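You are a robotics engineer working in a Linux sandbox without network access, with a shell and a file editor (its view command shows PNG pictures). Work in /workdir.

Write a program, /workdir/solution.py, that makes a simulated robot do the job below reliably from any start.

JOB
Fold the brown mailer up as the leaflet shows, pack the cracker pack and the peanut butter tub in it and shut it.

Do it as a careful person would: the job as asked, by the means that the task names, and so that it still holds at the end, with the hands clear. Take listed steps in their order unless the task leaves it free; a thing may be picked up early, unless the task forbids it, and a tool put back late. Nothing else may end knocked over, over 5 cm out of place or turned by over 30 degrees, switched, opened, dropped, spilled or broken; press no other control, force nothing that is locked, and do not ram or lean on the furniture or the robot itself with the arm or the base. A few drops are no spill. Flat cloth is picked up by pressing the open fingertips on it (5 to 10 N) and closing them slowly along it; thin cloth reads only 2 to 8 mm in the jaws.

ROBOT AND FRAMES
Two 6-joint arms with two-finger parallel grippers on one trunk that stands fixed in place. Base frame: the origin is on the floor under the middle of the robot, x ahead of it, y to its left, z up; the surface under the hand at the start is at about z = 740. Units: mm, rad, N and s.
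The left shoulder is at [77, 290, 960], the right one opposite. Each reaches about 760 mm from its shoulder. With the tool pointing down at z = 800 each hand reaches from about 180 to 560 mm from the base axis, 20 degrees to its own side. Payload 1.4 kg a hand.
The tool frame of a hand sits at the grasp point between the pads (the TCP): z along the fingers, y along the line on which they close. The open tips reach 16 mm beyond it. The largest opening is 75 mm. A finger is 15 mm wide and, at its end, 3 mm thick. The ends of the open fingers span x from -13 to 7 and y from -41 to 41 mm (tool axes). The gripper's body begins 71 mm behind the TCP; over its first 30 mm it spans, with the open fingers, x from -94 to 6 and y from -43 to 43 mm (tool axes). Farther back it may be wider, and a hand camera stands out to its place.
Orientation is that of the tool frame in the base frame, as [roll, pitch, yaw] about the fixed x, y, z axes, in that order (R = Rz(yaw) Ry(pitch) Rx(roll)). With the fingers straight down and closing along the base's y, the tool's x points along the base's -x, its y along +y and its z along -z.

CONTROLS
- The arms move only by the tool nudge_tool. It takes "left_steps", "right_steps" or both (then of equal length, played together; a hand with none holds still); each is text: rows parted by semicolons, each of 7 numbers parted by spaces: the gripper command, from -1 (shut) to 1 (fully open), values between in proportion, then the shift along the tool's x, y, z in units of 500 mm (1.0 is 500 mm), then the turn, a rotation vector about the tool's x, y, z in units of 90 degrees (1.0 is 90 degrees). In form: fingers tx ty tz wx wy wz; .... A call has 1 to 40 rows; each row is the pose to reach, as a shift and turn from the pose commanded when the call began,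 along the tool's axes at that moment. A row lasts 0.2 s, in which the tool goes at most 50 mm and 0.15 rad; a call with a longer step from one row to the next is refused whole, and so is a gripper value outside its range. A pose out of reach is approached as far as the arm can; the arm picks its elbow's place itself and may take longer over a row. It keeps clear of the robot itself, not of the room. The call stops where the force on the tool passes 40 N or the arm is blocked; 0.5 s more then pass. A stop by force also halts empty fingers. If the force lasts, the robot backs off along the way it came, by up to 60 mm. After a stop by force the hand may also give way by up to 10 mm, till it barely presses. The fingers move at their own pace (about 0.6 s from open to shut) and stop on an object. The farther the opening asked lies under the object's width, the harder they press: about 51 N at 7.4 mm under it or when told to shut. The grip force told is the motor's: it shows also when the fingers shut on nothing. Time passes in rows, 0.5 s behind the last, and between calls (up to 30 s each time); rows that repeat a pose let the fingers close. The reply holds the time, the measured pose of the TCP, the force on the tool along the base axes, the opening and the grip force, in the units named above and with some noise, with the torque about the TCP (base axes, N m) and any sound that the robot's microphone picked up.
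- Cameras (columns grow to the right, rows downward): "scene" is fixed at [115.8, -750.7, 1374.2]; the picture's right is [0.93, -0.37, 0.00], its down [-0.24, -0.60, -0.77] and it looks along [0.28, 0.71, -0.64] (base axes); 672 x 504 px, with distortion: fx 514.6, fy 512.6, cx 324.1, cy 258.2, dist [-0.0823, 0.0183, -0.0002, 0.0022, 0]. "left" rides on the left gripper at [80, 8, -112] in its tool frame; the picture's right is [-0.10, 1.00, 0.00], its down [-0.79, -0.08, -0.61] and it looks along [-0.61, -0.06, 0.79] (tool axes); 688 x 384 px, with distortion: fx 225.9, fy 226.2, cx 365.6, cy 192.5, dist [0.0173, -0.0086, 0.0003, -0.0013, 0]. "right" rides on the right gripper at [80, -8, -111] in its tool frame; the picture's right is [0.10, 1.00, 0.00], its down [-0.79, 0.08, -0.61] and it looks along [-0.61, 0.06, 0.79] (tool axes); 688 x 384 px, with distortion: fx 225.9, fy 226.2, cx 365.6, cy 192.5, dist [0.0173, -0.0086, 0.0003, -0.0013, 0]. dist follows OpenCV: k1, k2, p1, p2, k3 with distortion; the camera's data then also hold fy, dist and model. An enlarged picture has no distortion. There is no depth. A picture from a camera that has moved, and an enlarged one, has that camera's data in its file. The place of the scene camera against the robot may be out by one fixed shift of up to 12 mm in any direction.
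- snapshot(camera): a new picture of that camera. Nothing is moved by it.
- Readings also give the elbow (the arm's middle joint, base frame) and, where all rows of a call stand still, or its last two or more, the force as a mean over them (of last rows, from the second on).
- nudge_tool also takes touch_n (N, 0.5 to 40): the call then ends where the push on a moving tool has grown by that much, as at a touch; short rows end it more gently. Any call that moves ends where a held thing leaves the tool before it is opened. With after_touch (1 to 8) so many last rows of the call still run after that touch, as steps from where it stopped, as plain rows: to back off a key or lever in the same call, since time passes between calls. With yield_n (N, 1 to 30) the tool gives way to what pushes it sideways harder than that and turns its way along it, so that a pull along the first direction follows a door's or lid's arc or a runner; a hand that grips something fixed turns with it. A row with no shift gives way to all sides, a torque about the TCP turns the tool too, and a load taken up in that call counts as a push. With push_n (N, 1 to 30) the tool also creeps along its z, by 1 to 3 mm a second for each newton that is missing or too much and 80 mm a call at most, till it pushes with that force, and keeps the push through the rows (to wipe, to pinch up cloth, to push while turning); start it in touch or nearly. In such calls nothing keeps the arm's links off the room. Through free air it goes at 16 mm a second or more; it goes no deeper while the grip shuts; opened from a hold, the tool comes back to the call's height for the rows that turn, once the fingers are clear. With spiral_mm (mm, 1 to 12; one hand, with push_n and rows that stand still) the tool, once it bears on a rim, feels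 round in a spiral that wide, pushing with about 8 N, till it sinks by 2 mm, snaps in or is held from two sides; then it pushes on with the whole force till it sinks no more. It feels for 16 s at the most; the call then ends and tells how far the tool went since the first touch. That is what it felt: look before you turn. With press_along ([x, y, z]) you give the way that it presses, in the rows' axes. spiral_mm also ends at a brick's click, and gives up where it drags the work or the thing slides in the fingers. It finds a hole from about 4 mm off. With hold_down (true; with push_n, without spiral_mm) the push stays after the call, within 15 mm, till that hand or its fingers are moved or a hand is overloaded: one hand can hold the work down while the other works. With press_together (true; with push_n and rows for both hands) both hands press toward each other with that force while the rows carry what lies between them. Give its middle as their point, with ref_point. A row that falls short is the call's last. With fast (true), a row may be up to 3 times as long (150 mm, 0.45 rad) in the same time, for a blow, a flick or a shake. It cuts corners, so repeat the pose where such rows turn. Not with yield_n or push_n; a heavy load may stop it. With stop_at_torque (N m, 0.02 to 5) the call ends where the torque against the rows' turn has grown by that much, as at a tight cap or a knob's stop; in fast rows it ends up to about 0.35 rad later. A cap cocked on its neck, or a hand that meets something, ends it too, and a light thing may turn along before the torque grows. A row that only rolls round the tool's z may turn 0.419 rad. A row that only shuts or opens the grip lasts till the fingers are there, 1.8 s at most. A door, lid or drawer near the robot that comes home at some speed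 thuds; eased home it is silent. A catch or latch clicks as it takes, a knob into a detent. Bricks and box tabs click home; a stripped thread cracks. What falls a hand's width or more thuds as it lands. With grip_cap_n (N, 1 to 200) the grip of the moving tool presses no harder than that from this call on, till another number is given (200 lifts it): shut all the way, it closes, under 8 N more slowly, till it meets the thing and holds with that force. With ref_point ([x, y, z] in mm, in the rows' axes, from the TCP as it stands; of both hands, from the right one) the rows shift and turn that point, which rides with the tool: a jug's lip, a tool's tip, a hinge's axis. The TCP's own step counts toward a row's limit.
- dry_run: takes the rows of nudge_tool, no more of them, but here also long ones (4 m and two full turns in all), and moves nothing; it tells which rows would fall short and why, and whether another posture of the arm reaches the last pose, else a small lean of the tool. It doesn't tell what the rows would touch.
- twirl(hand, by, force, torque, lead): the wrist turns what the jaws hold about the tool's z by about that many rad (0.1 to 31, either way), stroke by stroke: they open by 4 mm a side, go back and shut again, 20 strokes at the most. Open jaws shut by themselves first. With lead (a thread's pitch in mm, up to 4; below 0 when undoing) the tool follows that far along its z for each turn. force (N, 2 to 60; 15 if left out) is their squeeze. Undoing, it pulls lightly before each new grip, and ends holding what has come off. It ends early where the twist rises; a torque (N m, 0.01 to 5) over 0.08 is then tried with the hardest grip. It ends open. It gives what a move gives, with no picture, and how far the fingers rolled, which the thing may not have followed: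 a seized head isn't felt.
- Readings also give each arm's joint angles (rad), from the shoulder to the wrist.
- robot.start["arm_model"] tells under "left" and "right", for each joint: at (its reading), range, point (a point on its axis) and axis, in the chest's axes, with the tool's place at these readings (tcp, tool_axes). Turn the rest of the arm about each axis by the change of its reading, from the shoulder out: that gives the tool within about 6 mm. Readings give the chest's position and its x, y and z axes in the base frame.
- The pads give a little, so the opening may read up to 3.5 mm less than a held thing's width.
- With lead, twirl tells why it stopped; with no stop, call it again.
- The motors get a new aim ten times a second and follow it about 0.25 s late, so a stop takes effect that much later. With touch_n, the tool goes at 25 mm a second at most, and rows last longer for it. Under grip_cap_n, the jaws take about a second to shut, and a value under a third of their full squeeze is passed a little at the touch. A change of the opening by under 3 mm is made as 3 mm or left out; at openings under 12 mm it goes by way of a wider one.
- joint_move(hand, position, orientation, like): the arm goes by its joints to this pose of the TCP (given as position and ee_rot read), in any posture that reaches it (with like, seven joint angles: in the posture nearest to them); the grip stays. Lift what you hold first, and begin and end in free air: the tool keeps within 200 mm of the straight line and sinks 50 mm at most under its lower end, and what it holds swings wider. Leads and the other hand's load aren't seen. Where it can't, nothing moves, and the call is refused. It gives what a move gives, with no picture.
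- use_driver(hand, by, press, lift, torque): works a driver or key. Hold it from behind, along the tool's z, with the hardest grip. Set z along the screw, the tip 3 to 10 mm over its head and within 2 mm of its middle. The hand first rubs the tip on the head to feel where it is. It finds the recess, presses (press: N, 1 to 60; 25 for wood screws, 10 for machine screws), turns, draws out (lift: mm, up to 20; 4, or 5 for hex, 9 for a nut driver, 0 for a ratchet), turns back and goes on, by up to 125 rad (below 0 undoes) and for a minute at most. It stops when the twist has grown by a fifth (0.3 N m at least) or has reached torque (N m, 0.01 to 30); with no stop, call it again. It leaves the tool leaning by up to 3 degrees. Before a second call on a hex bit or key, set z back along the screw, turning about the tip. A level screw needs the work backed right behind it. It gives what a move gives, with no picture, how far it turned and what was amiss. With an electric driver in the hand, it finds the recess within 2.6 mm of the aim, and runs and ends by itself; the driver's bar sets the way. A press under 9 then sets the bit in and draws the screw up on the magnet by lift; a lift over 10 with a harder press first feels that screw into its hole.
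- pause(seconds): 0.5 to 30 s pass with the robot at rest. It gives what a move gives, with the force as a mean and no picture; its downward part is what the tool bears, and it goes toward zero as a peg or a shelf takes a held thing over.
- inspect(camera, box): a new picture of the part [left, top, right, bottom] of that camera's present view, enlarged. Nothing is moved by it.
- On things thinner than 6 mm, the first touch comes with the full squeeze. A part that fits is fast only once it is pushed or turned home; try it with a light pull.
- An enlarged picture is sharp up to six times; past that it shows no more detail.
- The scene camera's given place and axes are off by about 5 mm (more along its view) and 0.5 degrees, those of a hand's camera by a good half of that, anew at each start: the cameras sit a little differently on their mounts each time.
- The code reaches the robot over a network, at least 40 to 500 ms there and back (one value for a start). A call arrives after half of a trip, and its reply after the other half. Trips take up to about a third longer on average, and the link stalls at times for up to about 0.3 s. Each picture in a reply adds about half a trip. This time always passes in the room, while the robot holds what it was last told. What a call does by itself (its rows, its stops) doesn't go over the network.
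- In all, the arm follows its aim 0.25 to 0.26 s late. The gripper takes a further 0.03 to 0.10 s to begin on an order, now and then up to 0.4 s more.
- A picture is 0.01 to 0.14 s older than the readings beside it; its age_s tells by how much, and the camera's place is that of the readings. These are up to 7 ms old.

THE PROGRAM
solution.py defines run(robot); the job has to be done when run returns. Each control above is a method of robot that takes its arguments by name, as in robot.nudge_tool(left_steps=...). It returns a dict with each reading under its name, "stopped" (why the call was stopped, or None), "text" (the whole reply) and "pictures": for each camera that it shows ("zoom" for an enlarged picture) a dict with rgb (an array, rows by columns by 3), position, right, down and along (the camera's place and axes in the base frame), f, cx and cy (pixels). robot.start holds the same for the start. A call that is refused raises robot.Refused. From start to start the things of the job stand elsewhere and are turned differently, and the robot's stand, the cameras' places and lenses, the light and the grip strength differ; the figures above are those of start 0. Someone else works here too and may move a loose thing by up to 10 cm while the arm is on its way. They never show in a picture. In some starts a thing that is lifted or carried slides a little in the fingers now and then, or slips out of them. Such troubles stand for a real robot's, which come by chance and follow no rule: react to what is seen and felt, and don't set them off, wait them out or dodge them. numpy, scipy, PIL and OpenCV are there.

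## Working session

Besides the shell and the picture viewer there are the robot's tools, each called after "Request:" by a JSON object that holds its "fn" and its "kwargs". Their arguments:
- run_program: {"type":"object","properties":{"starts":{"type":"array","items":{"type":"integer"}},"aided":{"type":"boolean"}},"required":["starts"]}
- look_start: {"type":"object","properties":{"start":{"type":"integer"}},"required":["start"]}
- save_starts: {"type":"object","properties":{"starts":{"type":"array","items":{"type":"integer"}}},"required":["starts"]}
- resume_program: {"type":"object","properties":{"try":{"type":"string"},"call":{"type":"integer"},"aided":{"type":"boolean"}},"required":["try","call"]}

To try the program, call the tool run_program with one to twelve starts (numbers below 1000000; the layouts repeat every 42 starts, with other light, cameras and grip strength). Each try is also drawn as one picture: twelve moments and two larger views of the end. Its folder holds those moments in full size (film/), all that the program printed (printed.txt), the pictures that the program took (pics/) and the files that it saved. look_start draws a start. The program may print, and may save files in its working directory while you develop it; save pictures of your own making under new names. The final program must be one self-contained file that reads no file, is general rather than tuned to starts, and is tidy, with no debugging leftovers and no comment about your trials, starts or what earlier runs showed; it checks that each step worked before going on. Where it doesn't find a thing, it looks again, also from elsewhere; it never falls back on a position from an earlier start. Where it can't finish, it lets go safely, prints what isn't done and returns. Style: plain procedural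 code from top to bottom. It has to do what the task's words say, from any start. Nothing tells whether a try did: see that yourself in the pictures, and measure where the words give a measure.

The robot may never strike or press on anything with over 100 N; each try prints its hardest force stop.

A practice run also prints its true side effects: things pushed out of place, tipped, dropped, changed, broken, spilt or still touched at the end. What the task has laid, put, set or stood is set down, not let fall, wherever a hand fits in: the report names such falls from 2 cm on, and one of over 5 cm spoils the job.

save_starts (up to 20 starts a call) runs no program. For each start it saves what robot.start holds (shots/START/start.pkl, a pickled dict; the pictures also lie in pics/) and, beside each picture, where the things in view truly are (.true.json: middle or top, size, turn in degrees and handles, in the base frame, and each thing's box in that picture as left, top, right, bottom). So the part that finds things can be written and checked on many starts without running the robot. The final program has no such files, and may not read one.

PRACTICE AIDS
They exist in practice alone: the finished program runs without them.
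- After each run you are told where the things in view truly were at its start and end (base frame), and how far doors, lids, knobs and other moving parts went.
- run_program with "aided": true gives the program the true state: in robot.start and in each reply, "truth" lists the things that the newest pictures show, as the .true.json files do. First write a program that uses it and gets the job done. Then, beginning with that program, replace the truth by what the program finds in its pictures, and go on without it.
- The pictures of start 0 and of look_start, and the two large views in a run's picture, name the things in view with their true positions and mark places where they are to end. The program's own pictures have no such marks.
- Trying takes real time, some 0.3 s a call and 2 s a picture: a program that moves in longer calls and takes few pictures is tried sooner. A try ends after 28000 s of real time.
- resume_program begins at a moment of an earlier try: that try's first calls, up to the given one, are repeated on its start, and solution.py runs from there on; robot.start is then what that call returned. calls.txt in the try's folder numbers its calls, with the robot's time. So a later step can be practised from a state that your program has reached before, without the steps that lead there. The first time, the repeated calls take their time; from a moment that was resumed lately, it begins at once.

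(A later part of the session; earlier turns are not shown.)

```bash
cd /workdir; cat src/g_survey.py src/h_walls.py src/i_roll.py
```

```text
# ---------------------------------------------------------------- finding and placing the blank

STATION = 380.0


def find_blank():
    for x, y, yaw in ((330, 130, 35), (300, 200, 60), (380, 110, 15)):
        move({hand: (spot(hand, x, y, 170, yaw, frame=ON_TABLE), 0) for hand in HANDS})
        views = [take_view(camera) for camera in HANDS]
        match, place = max((search_blank(view) for view in views), key=lambda pair: pair[0]['score'])
        forget_mailer(place, (18, 18, 5))
        absorb(match)
        if min(match_view(view)['support'] for view in views) > 0.3:
            for view in views:
                absorb(match_view(view))
            state['station'] = np.clip(STATION, mailer_place()[0] - 35, mailer_place()[0] + 10)
            return
        state['x'][:60], state['P'] = np.r_[ARM_MEAN, ARM_MEAN], np.diag(np.r_[ARM_SPREAD, ARM_SPREAD, np.ones(9)] ** 2)
    raise Failure('the mailer was not found')


def survey(*viewpoints):
    """Looks at the flat blank from several poses, which also tells how far off the arms' readings are."""
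    for viewpoint in viewpoints:
        frame = pose(mailer_pose()[:3, 3])
        move({hand: (within_reach(hand, spot(hand, *viewpoint, frame)), 0) for hand in HANDS})
        look()


def slide_mailer(goal):
    """Drags the blank to goal (x, y, turn) under both hands' fingertips, which turn along with it."""
    frames = [pose((x, y, TABLE), turn('z', heading)) for x, y, heading in np.linspace(mailer_place(), goal, 6)]
    paths = {hand: [within_reach(hand, spot(hand, -10, 150, CARD, 35, 12, 0, frame)) for frame in frames] for hand in HANDS}
    move({hand: (within_reach(hand, raised(path[0], 100)), 0) for hand, path in paths.items()})
    press_down({hand: path[0] for hand, path in paths.items()}, 9)
    pulls = {hand: carry(path[-1], TIP) - carry(path[-2], TIP) for hand, path in paths.items()}
    move({hand: [pressing(hand, T, 5 * pulls[hand] / (np.linalg.norm(pulls[hand]) + 1.5) - (0, 0, 9)) for T in path[1:]]
          for hand, path in paths.items()}, step=12)
    for _ in range(2):
        misses = {hand: (carry(path[-1], TIP) - carry(tool(hand), TIP)) * (1, 1, 0) for hand, path in paths.items()}
        move({hand: pose(np.clip(miss, -15, 15)) @ aimed(hand) for hand, miss in misses.items()}, step=6)
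    left, right = (carry(tool(hand), TIP)[:2] for hand in HANDS)
    heading = np.degrees(np.arctan2(right[0] - left[0], left[1] - right[1]))
    lift_off(HANDS, 90)
    forget_mailer((*(left + right) / 2 + polar(10, heading), heading), (7, 7, 4))


def off_station(tolerance):
    return (abs(mailer_place() - (state['station'], 0, 0)) > tolerance).any()


def square_blank():
    """Lays the blank straight before the robot, short of the leaflet behind it and of the table's edge."""
    for viewpoints in (((-30, 130, 70, 0, 40, 0), (20, 110, 140, 40, 0, 20)), ((20, 150, 60, 70, 10, -10),), VIEWPOINTS[:1]):
        if off_station((10, 12, 3)):
            slide_mailer((state['station'], 0, 0))
        survey(*viewpoints)


def keep_station():
    """Slides the blank back if it has strayed from where the hands can work on it."""
    for _ in range(4):
        if not off_station((18, 25, 7)):
            return
        slide_mailer((state['station'], 0, 0))
        measure()
    raise Failure('the mailer could not be laid straight')


# ---------------------------------------------------------------- raising flat panels

def about_crease(T, name, degrees):
    """T carried round with a panel as that is turned on by so many degrees."""
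    _, point, axis, _ = PANELS[name]
    crease = mailer_pose() @ panel_poses(state['folds'])[name] @ pose((*point, CARD / 2))
    return crease @ pose(rotation=spin(np.radians(degrees) * np.r_[axis, 0.0])) @ inverse(crease) @ T


def prise(hand, astride, name):
    """Lifts a flat panel: one finger presses behind its crease, the other grips its edge, and the wrist turns."""
    place = inverse(mailer_pose()) @ astride
    thumb = min((TIP + (0, 39, 0), TIP - (0, 39, 0)), key=lambda p: np.linalg.norm(carry(place, p)[:2]))
    move({hand: (raised(astride, 90), 75)})
    move({hand: raised(astride, 10)}, step=25)
    settle({hand: raised(astride, 8)}, 1.0)
    lag = (carry(aimed(hand), TIP) - carry(tool(hand), TIP)) * (1, 1, 0)
    move({hand: [pose(lag) @ astride, pressing(hand, astride, (0, 0, -18), 0.35 * thumb + 0.65 * TIP)]}, step=5)
    set_grip(hand, 50, 12)
    start = pose(carry(tool(hand), TIP) - carry(astride, TIP) + (0, 0, 2)) @ astride
    arc = [about_crease(start, name, angle) for angle in np.linspace(0, 50, 16)]
    arc = arc[:8] + [T for T in arc[8:] if joint_margin(hand, T) > 0.08]
    move({hand: [pressing(hand, T, (0, 0, -18), thumb) for T in arc]}, step=6)
    set_grip(hand, 75)
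    move({hand: [tool(hand), raised(arc[-2], 22), raised(arc[6], 60), raised(astride, 100)]}, step=15)


def push_over(hand, at, crease, length, start, stiffness, newtons, dwell):
    """Takes a raised panel by its edge with the pad of one finger and folds it flat onto its neighbour.

    at(s, z, opening) is the hand's pose with that finger s out from the mailer's middle and z high;
    stiffness is the force at the edge for each degree that the crease is strained.
    """
    inward = carry(at(0, 0, 0), TIP) - carry(at(1, 0, 0), TIP)

    def pad_at(s, z, opening, force=(0, 0)):
        return pressing(hand, at(s, z, opening), force[0] * inward - (0, 0, force[1])), opening

    overlap = min(15, length * np.sin(np.radians(start)) - 4)
    path = []
    for degrees in np.r_[np.linspace(start, 90, 8), 105, 120, 135, 150, 165, 176]:
        spring = stiffness * min(degrees - start, 11 + 0.4 * degrees) * (1 if degrees <= 90 else 1.3)
        force = polar(spring, degrees - 90) + polar(np.interp(degrees, (35, 70), (3.5, 0)), degrees)
        s, z = polar(length, degrees) + (1, -overlap) if degrees <= 90 else polar(length - 16, degrees) + (0, 3)
        path.append(pad_at(crease + s, z, np.interp(degrees, (25, 75), (70, 32)), force))
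    s, z = polar(length, start) + (crease + 10, -overlap)
    move({hand: [pad_at(s, 95, 70), pad_at(s, z + 12, 70)]}, step=25)
    move({hand: at(s, z, 70)}, step=7)
    settle({hand: at(s, z, 70)})
    flat = crease - length + 16
    move({hand: path + [pad_at(flat + 4, 5, 32, (0, newtons))] * dwell
          + [pad_at(flat, 8, 32), pad_at(flat + 12, 40, 32), pad_at(crease + 8, 60, 50), pad_at(crease + 14, 100, 50)]}, step=7)


def prise_up(hand, astride, name, least):
    """Prises a flat panel till it stays high enough for a finger to get hold of."""
    for _ in range(4):
        keep_station()
        if fold(name) > least:
            return
        prise(hand, astride(), name)
        measure({name: (0, 48)})
    if fold(name) <= 11:
        raise Failure('the %s panel could not be lifted' % name)


def fold_back_ear(hand):
    """Folds a back ear right over onto its wall, from where it springs back to upright."""
    name, holder = hand + ' back ear', other(hand)
    lean = np.interp(state['station'], (330, 410), (18, 26))

    def at(s, z, opening):
        return spot(hand, 95, *((s, z) - polar(opening / 2, -10)), 0, 10, lean)

    for attempt in range(3):
        prise_up(hand, lambda: spot(hand, 92, 135, 2.5, 0, 2.2, lean), name, 13 + 5 * attempt)
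        hold = spot(holder, 95, 40, CARD, 0, 15, lean)
        move({holder: raised(hold, 100)})
        press_down({holder: hold}, 18)
        push_over(hand, at, 105, 61.5, fold(name), 0.03, 4, 1 + 3 * attempt)
        lift_off([holder], 100)
        measure({name: (0, 111)})
        if fold(name) > 83:
            return
    raise Failure('the %s does not stay up' % name)


# ---------------------------------------------------------------- the front wall and its ears

def fold_front_wall():
    """Folds the front wall right over onto the floor, from where it springs back to upright."""
    def at(s, z, opening):
        return spot('right', opening / 2 - s, 65, z, 90, 25)

    for attempt in range(3):
        prise_up('right', lambda: spot('right', -101, 50, 2, 90, 8, 2.2), 'front', 14 + 6 * attempt)
        hold = spot('left', 30, 55, CARD, 90, 25)
        move({'left': raised(hold, 110), 'right': spot('right', -100, 90, 110, 90, 20)})
        press_down({'left': hold}, 25)
        push_over('right', at, 66.5, 68, min(fold('front'), 85), 0.085, 18, 10 + 10 * attempt)
        lift_off(['left'], 110)
        measure({'front': (9, 111), 'left front ear': (-69, 9), 'right front ear': (-69, 9)})
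        if fold('front') > 86:
            state['station'] = min(state['station'], STATION)
            return
    raise Failure('the front wall does not stay up')


def on_front_wall(hand, w):
    return spot(hand, -72.5, w, 42, 90, 27, 8)


def hold_front_wall(hand):
    grasp = on_front_wall(hand, 63)
    move({hand: [(raised(grasp, 60), 40), raised(grasp, 35)]})
    move({hand: grasp}, step=15)
    set_grip(hand, 0)
    move({hand: pressing(hand, tool(hand), (0, 0, -10))}, step=8)


def ear_jaws(hand, degrees, z=38):
    """One finger behind a front ear that stands at this angle, the other in front of the wall."""
    w, u = polar(42, degrees) + (105, -72) + polar(6, degrees - 90)
    front = min(u, -86)
    return spot(hand, (u + front) / 2, w, z, 90, 27, 4), u - front


def fold_front_ear(hand):
    """Sweeps a front ear round with one finger and squeezes it against the wall, which the other hand holds."""
    name, holder = hand + ' front ear', other(hand)
    for attempt in range(3):
        keep_station()
        start, shut = fold(name) - 22, on_front_wall(hand, 64)
        hold_front_wall(holder)
        move({hand: [ear_jaws(hand, start, 100), ear_jaws(hand, start, 75)]}, step=30)
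        move({hand: [ear_jaws(hand, degrees) for degrees in np.linspace(start, 165, 12)]}, step=8)
        move({hand: [(shut, 20)] + [(shut, 0)] * (3 + 3 * attempt) + [(shut, 22)] * 2
              + [ear_jaws(hand, degrees) for degrees in (165, 150, 130, 110, 90, 70)] + [ear_jaws(hand, 70, 100)]}, step=12)
        let_go([holder], 36)
        lift_off([holder], 60)
        measure({'front': (60, 102), name: (-60, 111)})
        if fold(name) > 83:
            return
    raise Failure('the %s does not stay in' % name)


# ---------------------------------------------------------------- the back wall

def ear_grip():
    """The u and z at which the back ears are pinched."""
    return polar(54, fold('back') + 46) + (66.5, 1.5)


def least_lean():
    """The farther out the back ears are, the more the hands have to lean to reach them."""
    return np.interp(mailer_place()[0] + ear_grip()[0], (388, 476, 515, 540), (-14, -3, 6, 14))


def take_back_ears(hands, lean):
    u, z = ear_grip()
    grasps = {hand: spot(hand, u, 105, z, lean=lean) for hand in hands}
    move({hand: (within_reach(hand, raised(T, 60)), 36) for hand, T in grasps.items()})
    move({hand: [within_reach(hand, raised(T, 35)), T] for hand, T in grasps.items()}, step=15)
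    settle(grasps)
    return shut_on_card(hands)


def leave_back_ears(hands):
    let_go(hands, 36)
    move({hand: [backed(tool(hand), 45), pose((0, 20 * SIDE[hand], 30)) @ backed(tool(hand), 60)] for hand in hands}, step=20)


def turn_back_wall(hands, degrees, goal):
    """Turns the wall by the ears that are held and, as the lid leaves the table, draws the mailer to goal.

    Pressing down keeps the floor on the table, but it opposes the turn until the grip has passed over the crease.
    """
    start, paths = mailer_place(), {hand: [] for hand in hands}
    for share in np.linspace(0, 1, 9):
        angle, (x, y, heading) = fold('back') + share * (degrees - fold('back')), start + share ** 2 * (goal - start)
        drawn = pose((x, y, TABLE), turn('z', heading)) @ inverse(mailer_pose())
        force = (0, 0, -np.interp(angle, (35, 60, 80), (2, 6, 15)) / len(hands))
        for hand in hands:
            paths[hand].append(pressing(hand, drawn @ about_crease(tool(hand), 'back', angle - fold('back')), force))
    move(paths, step=6)
    state['folds'] = {'lid': -5.0, 'flap': 0.0, **state['folds'], 'back': degrees}
    state['x'][BLOCK['mailer']] = goal
    loosen(np.linalg.norm(goal - start) / 8, np.linalg.norm(goal - start) / 25)


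def hold_back_wall():
    """Leaves the left hand holding the back wall just short of upright and the mailer down."""
    for _ in range(3):
        keep_station()
        lean = least_lean()
        if take_back_ears(HANDS, lean):
            state['station'] = STATION
            turn_back_wall(HANDS, min(62, fold('back') + 50 - lean), np.array([STATION, 0, 0]))
            leave_back_ears(['left'])
            measure({'back': (15, 75)}, ['left'])
            if fold('back') > 38 and take_back_ears(['left'], max(fold('back') - 55, least_lean())):
                break
        leave_back_ears(HANDS)
        measure({'back': (0, 45)})
    else:
        raise Failure('the back wall could not be raised')
    leave_back_ears(['right'])
    stand_back(['right'])
    for _ in range(4):
        turn_back_wall(['left'], 86, mailer_place())
        measure({'back': (70, 100)}, ['right'])
        if 83.5 < fold('back') < 88.5:
            return


def make_room_in_front():
    """Too near the robot for work on the front wall: the back wall is raised first, and the mailer drawn out by it.

    The floor is held down while the wall is eased back, or the lid would swing the mailer over.
    """
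    if state['station'] < STATION - 12:
        hold_back_wall()
        pause(6)
        hold = spot('right', -40, 45, CARD, 90, 20)
        move({'right': raised(hold, 110)})
        press_down({'right': hold}, 10)
        turn_back_wall(['left'], 54, mailer_place())
        leave_back_ears(['left'])
        lift_off(['right'], 110)
        measure({'back': (24, 60)})


# ---------------------------------------------------------------- rolling the side walls

OUTER, INNER = 1, -1


def finger_at(hand, which, w, z, opening, out, inward=0, down=0):
    """The aim and opening that put the outer or the inner fingertip at w and z, pushing inwards and down."""
    w, z = (w, z) - which * polar(opening / 2, -out)
    force = mailer_pose()[:3, :3] @ (0, -SIDE[hand] * inward, -down)
    return pressing(hand, spot(hand, 8, w, z, 0, out, 25), force, TIP + (0, which * SIDE[hand] * opening / 2, 0)), opening


def finger_place(hand, which):
    tip = TIP + (0, which * SIDE[hand] * state['reply'][hand + '_opening'] / 2, 0)
    return carry(inverse(mailer_pose()) @ tool(hand), tip) * (1, SIDE[hand], 1)


def raise_side(hand):
    """The other hand tips the tray, so that a finger gets under the side's edge and can raise it."""
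    keeper = other(hand)
    level, edge = aimed(keeper), mailer_pose() @ pose((0, SIDE[keeper] * 108, 0))
    move({keeper: edge @ pose(rotation=turn('x', 5 * SIDE[hand])) @ inverse(edge) @ level}, step=5)
    move({hand: [finger_at(hand, OUTER, 280, 90, 75, 40), finger_at(hand, OUTER, 275, 22, 75, 40)]}, step=25)
    move({hand: [finger_at(hand, OUTER, 268, 5, 75, 40), finger_at(hand, OUTER, 234, 5, 75, 40)]}, step=8)
    move({keeper: level, hand: finger_at(hand, OUTER, 234, 18, 75, 40)}, step=5)
    move({hand: [finger_at(hand, OUTER, *polar(radius, degrees) + (108.3, 1.5), 75, out, 3 * np.sin(np.radians(degrees)))
                 for radius, degrees, out in ((127, 22, 40), (124, 45, 40), (114, 65, 35), (100, 80, 27), (90, 89, 20))]}, step=8)


def break_top_crease(hand):
    """Pushes just above the narrow top strip, which a push on the far edge would leave straight."""
    move({hand: raised(aimed(hand), 90 - finger_place(hand, OUTER)[2])}, step=5)
    move({hand: [finger_at(hand, OUTER, w, z, 75, 20, inward, down)
                 for w, z, inward, down in ((105, 88, 6, 6), (101, 86, 8, 12), (96, 83, 7, 14), (92, 77, 4, 15))]}, step=5)
    move({hand: [finger_at(hand, OUTER, w, z, 75, out)
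                 for w, z, out in ((92, 76, 20), (105, 90, 20), (150, 90, 30), (175, 110, 30), (180, 160, 30))]}, step=12)


def roll_inner_wall(hand):
    """Takes the inner wall over the ears and down with the inner finger, while the outer one meets the outer wall."""
    move({hand: [finger_at(hand, INNER, 200, 160, 40, 35), finger_at(hand, INNER, 190, 100, 40, 35)]}, step=20)
    move({hand: [finger_at(hand, INNER, w, z, opening, out, down=down) for w, z, opening, out, down in (
        (150, 100, 60, 35, 0), (110, 110, 70, 35, 0), (75, 108, 75, 35, 1), (54, 94, 75, 30, 2), (46, 76, 75, 25, 2),
        (47, 55, 70, 15, 3), (55, 37, 60, 5, 3), (66, 24, 48, 0, 3), (75, 17, 38, 0, 3), (84, 16, 28, 0, 0),
        (92, 17, 19, 0, -2))]}, step=7)


def seat_tabs(hand):
    """Squeezes the double wall lightly till the tabs stand over their slots, then slides the grip down till they click."""
    for _ in range(3):
        move({hand: [tool(hand)] * 2}, step=8)
        for _ in range(6):
            set_grip(hand, 14)
            if set_grip(hand, 8.5) < 9.6 and state['reply'][hand + '_grip_force'] < 14:
                break
        start = tool(hand)
        for newtons in (14, 20):
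            if state['clicks'] < 2:
                move({hand: [pushing(hand, start, (0, 0, -newtons))] * 2}, step=4)
        if state['clicks'] >= 2:
            return True
        let_go([hand], 16)
        move({hand: spot(hand, 8, 104, 20, lean=25)}, step=5)
    return False


def on_side_wall(hand):
    return spot(hand, 8, 105, 28, lean=22)


def hold_side_wall(hand):
    move({hand: [(backed(on_side_wall(hand), 95), 45), backed(on_side_wall(hand), 60)]})
    move({hand: on_side_wall(hand)}, step=15)
    set_grip(hand, 0)
    move({hand: pushing(hand, tool(hand), (0, 0, -15))}, step=6)


def leave_side_wall(hand):
    let_go([hand], 40)
    move({hand: backed(tool(hand), 90)}, step=15)


def roll_side(hand):
    state['clicks'] = 0
    raise_side(hand)
    break_top_crease(hand)
    roll_inner_wall(hand)
    latched = seat_tabs(hand)
    leave_side_wall(hand)
    if not latched:
        raise Failure('the tabs of the %s wall did not click into their slots' % hand)
    fast = {hand + ' outer': 90.0, hand + ' top': 80.5, hand + ' inner': 99.5, hand + ' front ear': 90.0, hand + ' back ear': 90.0}
    if state['latched']:
        fast.update(front=89.0, back=89.0)
    state['folds'] = {**state['folds'], **fast}
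    state['latched'].update(fast)


def change_holder():
    measure(hands=['right'])
    hold_side_wall('right')
    leave_back_ears(['left'])
    measure(hands=['left'])
```

```bash
cd /workdir; cat src/j_goods.py; cat dev/hooks.py; cat dev/build.sh dev/lg.sh; cat dev/draw.py
```

```text
# ---------------------------------------------------------------- the goods

PACK, TUB = 'cracker pack', 'peanut butter tub'
GRIP_HEIGHT = 7.0
RING = np.array([polar(1, degrees) for degrees in range(0, 360, 15)])
GOODS = {
    PACK: {'outline': np.array([(56, 28), (-56, 28), (-56, -28), (56, -28.0)]), 'width': 56, 'coloured': (0, 19),
           'hue': -1, 'hand': 'right', 'berth': 26},
    TUB: {'outline': 26 * RING, 'width': 52, 'coloured': (17, 24), 'hue': 1, 'hand': 'left', 'berth': 57}}


def footprint(name, place):
    return GOODS[name]['outline'] @ turn('z', place[2])[:2, :2].T + place[:2]


def on_level(view, where, height):
    """Where the rays through these pixels meet the level at this height."""
    T = camera_pose(view)
    rays = np.c_[where, np.ones(len(where))] @ np.linalg.inv(view['K']).T @ T[:3, :3].T
    return T[:2, 3] + rays[:, :2] * ((height - T[2, 3]) / np.minimum(rays[:, 2], -0.05))[:, None]


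def fit_good(view, name, contour, base):
    """The place (x, y, turn) that explains an outline in the picture, and the misfit in millimetres."""
    low, high = base + np.array(GOODS[name]['coloured'])
    eye, points = camera_pose(view)[:3, 3], on_level(view, contour, high)
    near_hidden = sample(cv2.dilate(view['hidden'], np.ones((5, 5)), borderValue=1), contour, 1.0) > 0.5
    clear = ~near_hidden[(points @ RING.T).argmax(0)]
    extent = (points @ RING.T).max(0)[clear]

    def misses(place):
        top = footprint(name, place)
        outline = np.vstack([top, eye[:2] + (top - eye[:2]) * (eye[2] - high) / (eye[2] - low)])
        return np.r_[(outline @ RING[clear].T).max(0) + place[3] - extent, 0.7 * place[3], 1e-3 * place[2]]

    if clear.sum() < 12:
        return None, np.inf
    fits = [least_squares(misses, (*points.mean(0), heading, 0), loss='soft_l1') for heading in (-60, 0, 60)]
    best = min(fits, key=lambda fit: fit.cost)
    return best.x[:3], np.sqrt(np.mean(best.fun ** 2))


def spot_good(view, name, near, radius, base):
    """The place of a good whose underside is at the height base, within radius of near; None if it doesn't show."""
    hue, found = GOODS[name]['hue'] * view['hue'], [(None, np.inf)]
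    around = cv2.medianBlur(cv2.resize(np.uint8(np.clip(hue * 40 + 128, 0, 255)), None, fx=0.125, fy=0.125), 41)
    contrast = hue - (cv2.resize(around, hue.shape[::-1]) - 128.0) / 40
    for level in (0.45, 0.7, 1.0):
        mask = cv2.morphologyEx(np.uint8((contrast > level) & (view['hidden'] < 0.5)), cv2.MORPH_CLOSE, np.ones((3, 3)))
        for contour in cv2.findContours(mask, cv2.RETR_EXTERNAL, cv2.CHAIN_APPROX_NONE)[0]:
            contour = np.float32(contour[:, 0])
            hull = cv2.convexHull(np.float32(on_level(view, contour, base + 20)))
            size = cv2.contourArea(hull) / cv2.contourArea(np.float32(GOODS[name]['outline']))
            if len(contour) > 25 and 0.5 < size < 2 and np.linalg.norm(hull[:, 0].mean(0) - near[:2]) < radius:
                found.append(fit_good(view, name, contour, base))
    place, misfit = min(found, key=lambda pair: pair[1])
    return place if misfit < 3.5 else None


def find_good(name):
    """Searches the table on the good's own side."""
    hand = GOODS[name]['hand']
    for x, y, z, lean in ((350, 350, 190, 20), (350, 480, 190, 20), (400, 290, 170, 30), (300, 310, 200, 0)):
        move({hand: (spot(hand, x, y, z, 0, 0, lean, ON_TABLE), 0)})
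        place = spot_good(take_view(hand), name, (450, SIDE[hand] * 370), 330, TABLE)
        if place is not None:
            return place
    raise Failure('the %s was not found' % name)


def over_good(name, place, height):
    """The hand across a good at place, its fingertips at this height."""
    hand = GOODS[name]['hand']
    yaws = (-SIDE[hand] * place[2] + 75) % 180 + np.array([-75, 105]) if name == PACK else [90]
    poses = [spot(hand, 0, 0, 0, yaw, frame=pose((*place[:2], height))) for yaw in yaws if yaw < 145]
    return within_reach(hand, max(poses, key=lambda T: joint_margin(hand, T)))


def holding(name):
    hand = GOODS[name]['hand']
    return state['opening'][hand] == 0 and abs(state['reply'][hand + '_opening'] - GOODS[name]['width']) < 6


def pick_up(name, place):
    """Takes a good from the table, looking at it from close by first, as it may have been moved."""
    hand = GOODS[name]['hand']
    for _ in range(8):
        move({hand: (over_good(name, place, TABLE + 70) @ pose((-20, 0, 0)), 75)})
        resync([hand])
        seen = spot_good(take_view(hand), name, place, 150, TABLE)
        steady = seen is not None and np.linalg.norm(seen[:2] - place[:2]) < 15
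        place = find_good(name) if seen is None else seen
        if steady:
            grasp = over_good(name, place, TABLE + GRIP_HEIGHT)
            move({hand: raised(grasp, 30)}, step=25)
            settle({hand: raised(grasp, 30)})
            move({hand: raised(aimed(hand), -30)}, step=8)
            set_grip(hand, 0, 12)
            move({hand: raised(grasp, 14)}, step=8)
            if holding(name):
                return
            set_grip(hand, 75)
            lift_off([hand], 60)
    raise Failure('the %s could not be picked up' % name)


def put_down(name, path):
    """Lowers a held good along path and, if it has got there, opens a little. Then the hand goes back up."""
    hand = GOODS[name]['hand']
    move({hand: path}, step=8)
    arrived = carry(tool(hand), TIP)[2] < carry(path[-1], TIP)[2] + 8
    if arrived:
        set_grip(hand, GOODS[name]['width'] + 10)
    move({hand: [raised(path[-1], 30), within_reach(hand, raised(path[-1], 85))]}, step=15)
    return arrived


def set_aside(name):
    """Sets a held good on the table, well clear of the blank."""
    hand = GOODS[name]['hand']
    place = np.array([420, SIDE[hand] * (340 + GOODS[name]['outline'].max()), 90])
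    move({hand: over_good(name, place, max(carry(tool(hand), TIP)[2], TABLE + 22))}, step=20)
    put_down(name, [over_good(name, place, TABLE + GRIP_HEIGHT - 1)])


def clear_away(name):
    """Sets a good farther out if it lies where the blank's side will be worked on. Gives its place."""
    place = find_good(name)
    for _ in range(4):
        if (SIDE[GOODS[name]['hand']] * footprint(name, place)[:, 1]).min() > 320:
            return place
        pick_up(name, place)
        set_aside(name)
        place = find_good(name)
    raise Failure('the %s could not be moved out of the way' % name)


def over_tray(hand, w):
    """Above the tray, and so far to the front that the wrist stays clear of the upright lid."""
    return spot(hand, -35, w, 98, 90)


def beside_tray(hand):
    return spot(hand, -30, 300, 130, 60)


def spot_in_tray(name):
    """The good's u, w and turn in the tray, seen from over_tray; None if it isn't there."""
    hand = GOODS[name]['hand']
    place = spot_good(take_view(hand), name, mailer_place(), 110, TABLE + CARD)
    if place is not None:
        u, v, _ = carry(inverse(mailer_pose()), (*place[:2], TABLE))
        return np.array([u, SIDE[hand] * v, (place[2] - mailer_place()[2]) % 180 - 90])


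def lay_in_tray(name):
    hand, berth = GOODS[name]['hand'], GOODS[name]['berth']
    look(cameras=[hand])
    tip = carry(tool(hand), TIP)
    seen = spot_good(take_view(hand), name, tip, 70, tip[2] - GRIP_HEIGHT)
    offset = 0.0 if seen is None else np.clip((tip[:2] - seen[:2]) @ mailer_pose()[:2, 1] * SIDE[hand], -30, 30)
    entry, goal = (spot(hand, 4, w + offset, CARD + GRIP_HEIGHT + 4, 90, 0, 10) for w in (berth + 6, berth))
    move({hand: [raised(entry, 80), raised(entry, 35)]}, step=15)
    arrived = put_down(name, [raised(entry, 4), goal])
    move({hand: over_tray(hand, berth + 20)}, step=20)
    return arrived


def pack_good(name, place):
    """Lays a good on the tray's floor, so that the lid's wings and flap can go in beside it."""
    hand = GOODS[name]['hand']
    for _ in range(4):
        move({side: beside_tray(side) for side in HANDS})
        pick_up(name, place)
        way = [spot(hand, -35, w, z, 90) for w, z in ((310, 22), (230, 22), (190, 98))]
        if move({hand: way + [over_tray(hand, GOODS[name]['berth'])]}, step=25) and holding(name):
            lay_in_tray(name)
        if holding(name):
            move({hand: way[::-1]}, step=25)
            set_aside(name)
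        else:
            move({hand: (over_tray(hand, GOODS[name]['berth'] + 20), 75)})
            packed = spot_in_tray(name) is not None
            move({hand: [over_tray(hand, 190), beside_tray(hand)]})
            if packed:
                return
        place = find_good(name)
    raise Failure('the %s could not be packed' % name)

# ================================================================ development only
import pickle, os, time, sys, glob, builtins
np.set_printoptions(precision=1, suppress=True, linewidth=220)
DEV = {'calls': 0, 'truth': {}, 'fresh': {}, 'step': 0, 'minmargin': 9, 'shown': {}}
RUN = {'skip': 0, 'depth': 0, 'until': None, 'results': []}
SHORT = {'front wall': 'front', 'back wall': 'back', 'lid': 'lid', 'tuck flap': 'flap'}
for _h in HANDS:
    SHORT.update({_h + ' front ear': _h + ' front ear', _h + ' back ear': _h + ' back ear', _h + ' outer wall': _h + ' outer',
                  _h + ' wall top': _h + ' top', _h + ' inner wall': _h + ' inner', _h + ' lid wing': _h + ' wing'})
ABBR = {n: (n[0].upper() if n != 'flap' else 'T') if ' ' not in n else ''.join(w[0] for w in n.split()) for n in NAMES[1:]}

def log(*a):
    with open('log.txt', 'a') as f: builtins.print(*a, file=f)

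def print(*a):
    log('>>', *a); builtins.print(*a)

def note_truth(r):
    t = r.get('truth')
    if isinstance(t, dict): t = t['things']
    DEV['fresh'] = {}
    for x in t or []:
        n = x['name'].replace('brown mailer ', '')
        DEV['truth'][SHORT.get(n, n)] = DEV['fresh'][SHORT.get(n, n)] = x

def caller():
    f = sys._getframe(2); names = []
    while f:
        if f.f_code.co_name not in ('call', 'play', 'move', 'wrapped', 'run', '<module>', '<dictcomp>', '<listcomp>') and 'solution' in f.f_code.co_filename: names.append(f.f_code.co_name)
        f = f.f_back
    return '<'.join(names[:2])

class Proxy:
    def __init__(self, robot):
        self.robot = robot; self.start = robot.start; self.Refused = robot.Refused; note_truth(robot.start)
    def __getattr__(self, name):
        def call(**kw):
            try: r = getattr(self.robot, name)(**kw)
            except self.Refused as e:
                DEV['calls'] += 1; log('  REFUSED', DEV['calls'], name, caller(), str(e)[:150]); raise
            DEV['calls'] += 1; DEV['time'] = r.get('time', DEV.get('time'))
            note_truth(r); trace(r)
            open('texts.txt', 'a').write('#%d %s %s\n%s\n' % (DEV['calls'], name, caller(), r['text'][:1800]))
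            if r.get('stopped'): log('  STOP', DEV['calls'], caller(), r['stopped'][8:80])
            for l in r['text'].split('\n'):
                if 'out of reach' in l or 'would meet' in l: log('  REACH', DEV['calls'], caller(), l[:170])
                if l.startswith('heard'): log('  SOUND', DEV['calls'], l[:150])
            return r
        return call

def true_folds():
    return {n: DEV['truth'][n]['now'] for n in NAMES[1:] if n in DEV['truth']}

def true_place():
    m = DEV['truth'].get('brown mailer')
    return np.array([m['centre'][0], m['centre'][1], (m['yaw'] + 270) % 360 - 180]) if m else np.full(3, np.nan)

def true_good(name):
    m = DEV['truth'].get(name)
    return np.array([*m['centre'], m['yaw']]) if m else np.full(4, np.nan)

def angles(everything=False):
    now = true_folds(); new = {n: a for n, a in now.items() if abs(a - DEV['shown'].get(n, 0)) >= 1.5 or everything and abs(a) > 1.5}
    DEV['shown'].update(new)
    return ' '.join('%s=%.0f' % (ABBR[n], a) for n, a in new.items())

def show(tag='', *hands, everything=False):
    m = DEV['truth'].get('brown mailer', {})
    log(tag, 'c%d' % DEV['calls'], 'box', np.round(true_place()).astype(int) if m else '', ('tilt %s' % m['tilt']) if m.get('tilt') else '', angles(everything), *[(h[0] + str(tip_place(h))) for h in hands])

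def kept():
    keep = {k: v for k, v in state.items() if k != 'robot'}
    keep['reply'] = {k: v for k, v in keep['reply'].items() if k != 'pictures'}
    return keep

def overlay(view, T, folds):
    im = view['rgb'].copy(); hid = view['hidden'] > .5; im[hid] = im[hid] * .7 + np.array([0, 0, 60])
    e = edges_in_view(view, T, folds)
    if len(e[0]):
        for p, q in zip(place_edges(view, e, T, folds)[2], edge_support(view, T, folds)[0]):
            cv2.circle(im, (int(p[0] * 16), int(p[1] * 16)), 12, (0, 255, 0) if q > .4 else (255, 0, 255), -1, cv2.LINE_AA, 4)
    return im

_open_view, _look, _fit_views, _reading_for, _move, _begin, _spot_good = open_view, look, fit_views, reading_for, move, begin, spot_good
def open_view(picture, camera):
    view = _open_view(picture, camera); view['call'] = DEV['calls']
    RUN.setdefault('views', []).append(view); RUN['views'] = RUN['views'][-2:]
    pickle.dump((kept(), camera, DEV['truth'], list(DEV['fresh']), picture), open('view_%03d.pkl' % DEV['calls'], 'wb'))
    return view

def fit_views(views, ranges):
    s = _fit_views(views, ranges); RUN['supports'].append(round(float(s), 2)); return s

def look(ranges=None, cameras=HANDS):
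    RUN['supports'] = []; t0 = time.process_time(); ok = _look(ranges, cameras); tf = true_folds(); views = RUN['views'][-len(cameras):]
    pickle.dump(([v['call'] for v in views], ranges, caller()), open('look_%03d.pkl' % DEV['calls'], 'wb'))
    for v in views: cv2.imwrite('fit_%03d.jpg' % v['call'], overlay(v, mailer_in(v), state['folds'])[:, :, ::-1])
    log('    look c%d %s' % (DEV['calls'], ''.join(c[0] for c in cameras)), 'ok' if ok else 'BAD', RUN['supports'], '%.0fs' % (time.process_time() - t0), 'err', mailer_place() - true_place(),
        ' '.join('%s=%.0f(%.0f)%s' % (ABBR[n], a, tf.get(n, np.nan), '!!' if abs(a - tf.get(n, a)) > 5 else '') for n, a in state['folds'].items() if n in (ranges or {}) or abs(a - tf.get(n, a)) > 3.5))
    return ok

def spot_good(view, name, near, radius, base):
    p = _spot_good(view, name, near, radius, base); t = true_good(name)
    pickle.dump((view['call'], name, near, radius, base), open('good_%03d.pkl' % DEV['calls'], 'wb'))
    log('    good c%d %s' % (DEV['calls'], name[:6]), caller(), 'NONE' if p is None else np.r_[p[:2] - t[:2], (p[2] - t[3] + 90) % 180 - 90 if name == PACK else 0], 'true', t)
    return p

def reading_for(hand, T):
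    m = joint_margin(hand, T)
    if m < DEV['minmargin']: DEV['minmargin'], DEV['worst'] = m, (hand, joints_for(hand, T))
    return _reading_for(hand, T)

def move(*a, **k):
    DEV['minmargin'] = 9
    r = _move(*a, **k)
    if DEV['minmargin'] < .02: log('  LIMIT', DEV['calls'], DEV['worst'][0], np.round(DEV['worst'][1], 2).tolist(), sys._getframe(1).f_code.co_name, sys._getframe(1).f_lineno)
    if RUN.get('verbose'): show('      mv %s:%d' % (sys._getframe(1).f_code.co_name, sys._getframe(1).f_lineno), *a[0])
    return r

def trace(r):
    if 'left_position' in r: DEV['last'] = {k: v for k, v in r.items() if k.startswith(('left_', 'right_'))}
    if 'last' not in DEV: return
    r = DEV['last']
    T = {h: true_tool(h, pose(r[h + '_position'], Rotation.from_euler('xyz', r[h + '_ee_rot']).as_matrix())) for h in HANDS}
    with open('trace.pkl', 'ab') as f:
        pickle.dump((DEV['calls'], DEV['truth'], list(DEV['fresh']), T, {h: r[h + '_opening'] for h in HANDS}, state['x'][66:].copy()), f)

def push(h):
    """Force at the tip (mailer axes u, w, z) reckoned from the joints' lag."""
    q = joints_for(h, reading(h)); T, p, ax = arm_chain(h, q)
    J = np.cross(ax, (carry(T, TIP) - p) / 1000); tau = JOINT_STIFFNESS * (joints_for(h, state['command'][h]) - q)
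    W = 1 / np.array([.2, .45, .25, .03, .05, .04])
    return mailer_pose()[:3, :3].T @ np.linalg.lstsq(J * W[:, None], tau * W, rcond=None)[0] * (1, SIDE[h], 1)

def tab(h):
    f = true_folds(); a, b, c = np.radians(np.cumsum([f[h + ' outer'], f[h + ' top'], f[h + ' inner']]))
    return 'A%.1f B%.1f C%.1f tab w %.2f z %.2f' % (f[h + ' outer'], f[h + ' top'], f[h + ' inner'], 108.3 + 69 * np.cos(a) + 6.8 * np.cos(b) + 69.9 * np.cos(c), 1.5 + 69 * np.sin(a) + 6.8 * np.sin(b) + 69.9 * np.sin(c) - 1.5 * abs(np.cos(c)))

def begin(robot):
    """On a resumed try: takes the state of the newest mark of this start that has the same time."""
    if robot.start.get('time', 0) < 0.5: return _begin(Proxy(robot))
    start = os.getcwd().split('_start')[-1]
    for f in sorted(glob.glob('/workdir/runs/*_start%s/mark_*.pkl' % start), reverse=True):
        keep, dev, results = pickle.load(open(f, 'rb'))
        if abs(dev['time'] - robot.start['time']) < 0.3:
            DEV.update(dev); state.update(keep); state.setdefault("latched", set()); state['robot'] = Proxy(robot); RUN.update(skip=dev['step'], results=results); DEV['step'] = 0
            return log('RESUMED', f)
    raise SystemExit('no mark at %s' % robot.start['time'])

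def wrap(name, top):
    inner = globals()[name]
    def wrapped(*a, **k):
        main = RUN['depth'] == 0 and sys._getframe(1).f_code.co_name in ('run', '<dictcomp>')
        if main:
            DEV['step'] += 1
            if DEV['step'] <= RUN['skip']: return RUN['results'][DEV['step'] - 1]
        RUN['depth'] += 1
        try: r = inner(*a, **k)
        finally: RUN['depth'] -= 1
        tag = name + ' ' + ' '.join(x if isinstance(x, str) else ''.join(y[0] for y in x) for x in a if isinstance(x, str) or isinstance(x, (list, tuple)) and x and isinstance(x[0], str))
        if main:
            RUN['results'] = RUN['results'][:DEV['step'] - 1] + [r]
            pickle.dump((kept(), DEV, RUN['results']), open('mark_%03d.pkl' % DEV['calls'], 'wb'))
            show('== %s t=%.0f' % (tag, DEV['time']), everything=True)
            if RUN['until'] and tag.startswith(RUN['until']): raise Failure('stopped after ' + tag)
        elif top: show('  ' + tag + (' -> %s' % r if isinstance(r, (bool, np.bool_)) else ''))
        return r
    globals()[name] = wrapped

QUIET = ('measure', 'measure_lid', 'look', 'survey', 'shut_on_card')
for _n in re.findall(r'^def (\w+)\(', open(__file__ if '__file__' in globals() else '/workdir/solution.py').read().split('# =====')[0], re.M):
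    if _n.startswith(('find_', 'survey', 'clear_', 'square_', 'fold_', 'make_room', 'hold_', 'roll_', 'change_', 'leave_', 'measure', 'pack_', 'bend_', 'shut_', 'prise', 'push_over', 'slide_',
                      'take_back', 'turn_back', 'lift_back', 'raise_', 'break_', 'seat_', 'pick_up', 'put_down', 'lower_', 'squeeze_', 'press_lid', 'pinch', 'tuck_', 'draw_to', 'lay_in', 'set_aside')) and _n != 'prise_up':
        wrap(_n, _n not in QUIET and not _n.startswith('find_'))
#!/bin/bash
# dev/build.sh [until] [extra python]
cd /workdir; cat src/*.py dev/hooks.py > solution.py
[ -n "$1" ] && echo "RUN['until'] = '$1'" >> solution.py
[ -n "$2" ] && echo "$2" >> solution.py
python3 -c "exec(compile(open('solution.py').read(),'solution.py','exec'),{})" && python3 -m pyflakes solution.py 2>/dev/null | head
#!/bin/bash
# dev/lg.sh RUN_start [from-pattern] : log without the plain good looks
f=$(ls -d /workdir/runs/$1*/log.txt | head -1)
awk -v p="${2:-.}" '$0~p{s=1} s' $f | grep -v -E '^    (good|look).* ok \[0\.[5-9][0-9]?(, [0-9.]+)*\] [0-9]+s err \[[^]]*\] *$' | cut -c1-${3:-170} | sed 's/  */ /g'
"""python3 dev/draw.py RUN call[,call..] [views]  -> /tmp/a.png (true state from several sides)"""
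import sys; sys.path.insert(0,'/workdir/dev')
from tools import *
from scipy.spatial import ConvexHull
g=lib('f'); globals().update({k:v for k,v in g.items() if not k.startswith('__')})
VIEWS={'r':(-90,8),'l':(90,8),'f':(180,12),'t':(180,89.9),'q':(-135,30),'p':(135,30),'b':(-40,30)}
def faces_of(T,folds,tools,openings,goods=()):
    F=[]; P=panel_poses(folds)
    for k,n in enumerate(NAMES):
        o=np.array(PANELS[n][3],float); A=T@P[n]
        lo,hi=carry(A,np.c_[o,np.zeros(len(o))]),carry(A,np.c_[o,np.full(len(o),3.)])
        tint=np.array([0,0,0]) if ' ' not in n else np.array([0,35,0]) if 'ear' in n else np.array([0,0,70]) if 'wing' in n else np.array([25,0,0])
        F+=[(lo,np.array([190,120,50])+tint),(hi,np.array([200,185,160])+tint)]+[(np.array([lo[i-1],lo[i],hi[i],hi[i-1]]),np.array([70,40,10])) for i in range(len(o))]
    def solid(p,c):
        h=ConvexHull(p,qhull_options='QJ'); F.extend((p[s],np.array(c)) for s in h.simplices)
    for h,A in tools.items():
        for p in hand_parts(openings[h]): solid(carry(A,p),(90,130,220) if h=='left' else (220,90,90))
    for p,c in goods: solid(p,c)
    return F
def render(F,az,el,centre,scale=.85,size=(420,300)):
    az,el=np.radians([az,el]); d=np.array([np.cos(az)*np.cos(el),np.sin(az)*np.cos(el),np.sin(el)])
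    r=np.array([-np.sin(az),np.cos(az),0]); up=np.cross(d,r); W,H=size[0]*2,size[1]*2
    im=np.full((H,W,3),245,np.uint8); Z=np.full((H,W),-1e9,np.float32); I=np.zeros((H,W),np.int32)
    for k,(p,c) in enumerate(F):
        q=np.c_[(p-centre)@r*scale*2+W/2,-(p-centre)@up*scale*2+H/2,(p-centre)@d]
        n=np.cross(p-p[0],np.roll(p,-1,0)-p[0]).sum(0); n/=np.linalg.norm(n)+1e-9
        if abs(n@d)<2e-3: continue
        x0,y0=np.clip(q[:,:2].min(0).astype(int),0,(W,H)); x1,y1=np.clip(q[:,:2].max(0).astype(int)+2,0,(W,H))
        if x1<=x0 or y1<=y0: continue
        m=np.zeros((y1-y0,x1-x0),np.uint8); cv2.fillPoly(m,[np.int32((q[:,:2]-(x0,y0))*8)],1,shift=3)
        a=np.linalg.lstsq(np.c_[q[:,:2],np.ones(len(q))],q[:,2],rcond=None)[0]
        z=np.clip(a[0]*np.arange(x0,x1)[None]+a[1]*np.arange(y0,y1)[:,None]+a[2],q[:,2].min(),q[:,2].max())
        w=(m>0)&(z>Z[y0:y1,x0:x1]); Z[y0:y1,x0:x1][w]=z[w]
        im[y0:y1,x0:x1][w]=np.clip(c*(.6+.45*abs(n@(.6*d+.5*up+.3*r))),0,255)
    return cv2.resize(im,size,interpolation=cv2.INTER_AREA)
PIV={'front':(-66.5,0),'back':(66.5,0),'lid':(135.5,0),'flap':(264,0)}
for h,s in SIDE.items(): PIV.update({h+' outer':(0,s*108.3),h+' top':(0,s*177.3),h+' inner':(0,s*184.1),h+' front ear':(-101,s*105),h+' back ear':(101,s*105)})
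def true_scene(truth,fresh):
    folds={n:truth[n]['now'] for n in NAMES[1:] if n in truth}; m=truth['brown mailer']
    T=pose((*m['centre'][:2],740),turn('z',m['yaw']+90))
    if m.get('tilt') or 'brown mailer' not in fresh:
        P=panel_poses(folds); ns=[n for n in PIV if n in fresh]
        if len(ns)>=4:
            a=np.array([carry(P[n],(*PIV[n],1.5)) for n in ns]); b=np.array([truth[n]['pivot'] for n in ns])
            R=Rotation.align_vectors(b-b.mean(0),a-a.mean(0))[0].as_matrix(); T=pose(b.mean(0)-R@a.mean(0),R)
    goods=[]
    for n,c in (('cracker pack',(30,60,160)),('peanut butter tub',(240,140,20))):
        if n in truth:
            t=truth[n]; s=np.array(t['size'])/2
            p=np.array([(a,b,z) for a in(-1,1) for b in(-1,1) for z in(-1,1)] if 'pack' in n else [(np.cos(a),np.sin(a),z) for a in np.arange(12)*np.pi/6 for z in(-1,1)])*s
            goods.append((carry(pose(t['centre'],turn('z',t['yaw'])),p),c))
    return T,folds,goods
def read_trace(run):
    out={}; f=open(glob.glob('/workdir/runs/%s*/trace.pkl'%run)[0],'rb')
    while True:
        try: t=pickle.load(f); out[t[0]]=t
        except EOFError: return out
if __name__=='__main__':
    tr=read_trace(sys.argv[1]); views=sys.argv[3] if len(sys.argv)>3 else 'rq'; scale=float(sys.argv[4]) if len(sys.argv)>4 else .8; ims=[];lab=[]
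    for c in map(int,sys.argv[2].split(',')):
        _,truth,fresh,tools,op,_=tr[c]; T,folds,goods=true_scene(truth,fresh); F=faces_of(T,folds,tools,op,goods)
        for v in views: ims.append(render(F,*VIEWS[v],carry(T,eval(sys.argv[5]) if len(sys.argv)>5 else (50,0,90)),scale)); lab.append('%d %s'%(c,v))
    sheet(ims,len(views) if len(views)>1 else 3,labels=lab)
```

```bash
cd /workdir; python3 dev/draw.py 073_start18 318,319,320,321,322 rq 0.7 "(20,0,110)"; grep -A12 -E '^#(318|319|320|321|322) ' runs/073_start18/texts.txt | grep -E '^#|force|opening|position|stop|reach' | cut -c1-200; cat dev/lid_068.py
```

```text
#318 nudge_tool lower_lid<shut_lid
left_position: [449.6, 194.4, 901.6]
left_wrist_force: [6.8, 4.2, 0.0]
left_opening: 24.3
left_grip_force: 0.1
right_position: [423.4, -180.3, 894.9]
right_wrist_force: [6.4, -3.8, -1.5]
#319 nudge_tool lower_lid<shut_lid
left_position: [448.2, 157.0, 888.5]
left_wrist_force: [4.1, 2.3, -1.5]
left_opening: 24.3
left_grip_force: 0.1
right_position: [427.9, -141.7, 881.8]
right_wrist_force: [4.3, -3.1, 0.0]
#320 nudge_tool settle<lower_lid
left_position: [448.6, 155.5, 890.4]
left_wrist_force: [3.3, 2.3, 0.1]
left_opening: 24.3
left_grip_force: 0.0
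right_position: [428.0, -141.8, 881.6]
right_wrist_force: [1.1, -0.5, -0.4]
#321 nudge_tool lower_lid<shut_lid
left_position: [432.6, 92.7, 890.9]
left_wrist_force: [-1.6, 0.0, -0.4]
left_opening: 23.4
left_grip_force: 0.0
right_position: [422.2, -76.6, 882.4]
right_wrist_force: [-1.1, 0.0, 0.0]
#322 nudge_tool lower_lid<shut_lid
left_position: [407.0, 104.2, 888.8]
left_wrist_force: [3.3, 8.3, 14.2]
left_opening: 22.3
left_grip_force: 0.0
right_position: [396.4, -84.8, 883.9]
right_wrist_force: [3.0, -11.1, 14.4]
def finger(hand,which,w,z,opening,out,lean=25,inward=0,down=0,u=8):
    """which=+1 outer, -1 inner finger"""
    w,z=(w,z)-which*polar(opening/2,-out)
    T=spot(hand,u,w,z,0,out,lean)
    return pressing(hand,T,mailer_pose()[:3,:3]@(0,-SIDE[hand]*inward,-down),TIP+(0,which*SIDE[hand]*opening/2,0)),opening

def ftip(h,which):
    return carry(inverse(mailer_pose())@tool(h),TIP+(0,which*SIDE[h]*state['reply'][h+'_opening']/2,0))*(1,SIDE[h],1)

def pr(tag,h,which):
    print(tag,angles(),ftip(h,which),push(h),state['reply'][h+'_opening'],state['reply'][h+'_grip_force'],true_place())

def zoom_at(camera, point, half):
    v=take_view(camera); p=pixels(v,carry(mailer_in(v),point))
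    state['robot'].inspect(camera=camera,box=[int(max(0,p[0]-half)),int(max(0,p[1]-half*.56)),int(min(688,p[0]+half)),int(min(384,p[1]+half*.56))])

def tab(h):
    f=true_folds(); a,b,c=np.radians(np.cumsum([f[h+' outer'],f[h+' top'],f[h+' inner']]))
    return 'A%.1f B%.1f C%.1f tab w %.2f z %.2f'%(f[h+' outer'],f[h+' top'],f[h+' inner'],108.3+69*np.cos(a)+6.8*np.cos(b)+69.9*np.cos(c),1.5+69*np.sin(a)+6.8*np.sin(b)+69.9*np.sin(c)-1.5*abs(np.cos(c)))

def lid_push(hand, T, lid, inward, along, closing):
    F = lid_frame(lid)[:3, :3] @ (-closing, -SIDE[hand] * inward, -along)
    return pressing(hand, T, F)

def wing_jaws(hand,lid,wing,behind,inward=0,along=0,closing=0):
    w,depth=polar(36,wing)+(97,0)+polar(4,wing-90)
    return lid_push(hand,spot(hand,(behind-depth)/2,w,72,90,68,frame=lid_frame(lid)),lid,inward,along,closing),behind+depth

def corner_jaws(hand,lid,flap,reach=39,press=0,w=20):
    frame=lid_frame(lid)@pose((0,0,128.5),turn('y',90-flap/2))
    half,depth=polar(reach,flap/2)+polar(1.5,flap/2-90)
    return pressing(hand,spot(hand,0,w,-depth,90,35,frame=frame),-press*frame[:3,2]),min(75,2*half)

def run(robot):
    restore(robot,'067_start16','corner')
    h,k='right','left'
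    move({h:corner_jaws(h,50,120,press=1),k:(wing_jaws(k,50,172,1.5)[0],0)},step=6); show('50')
    move({k:[tool(k)]*2},step=8)
    T=tool(k); up=lid_frame(50)[:3,0]
    move({k:[(pose(-up*3)@T,14),(pose(-up*8)@T,28),(pose(-up*8)@backed(T,25),28),(pose(-up*8)@backed(T,55),28)]},step=8); show('open')
    move({k:spot(k,-20,190,170,40,40,15)})
    for l in (56,62,66,70):
        move({h:corner_jaws(h,l,120,press=1)},step=6); show('lid %s'%l,h)
    peek(); mark('tucked')
    def on_lid(l,s=85): return spot(k,*carry(inverse(mailer_pose())@lid_frame(l),(1.5,60,s)),20,25,10)
    move({k:(raised(on_lid(70),50),0)}); move({k:[on_lid(70),pushing(k,on_lid(72),(0,0,-2.5))]},step=6); show('holds',k)
    move({h:[tool(h),(raised(tool(h),8),60),(raised(tool(h),20),75),raised(tool(h),80)]},step=6); show('free',k)
    for l in (78,84,90):
        move({k:pushing(k,on_lid(l),(0,0,-5))},step=5); show('press %s'%l,k)
    move({k:[pushing(k,on_lid(90),(0,0,-10))]*10},step=5); show('press',k)
    lift_off([k],80); peek('shut'); state['robot'].pause(seconds=20); peek('later')
```

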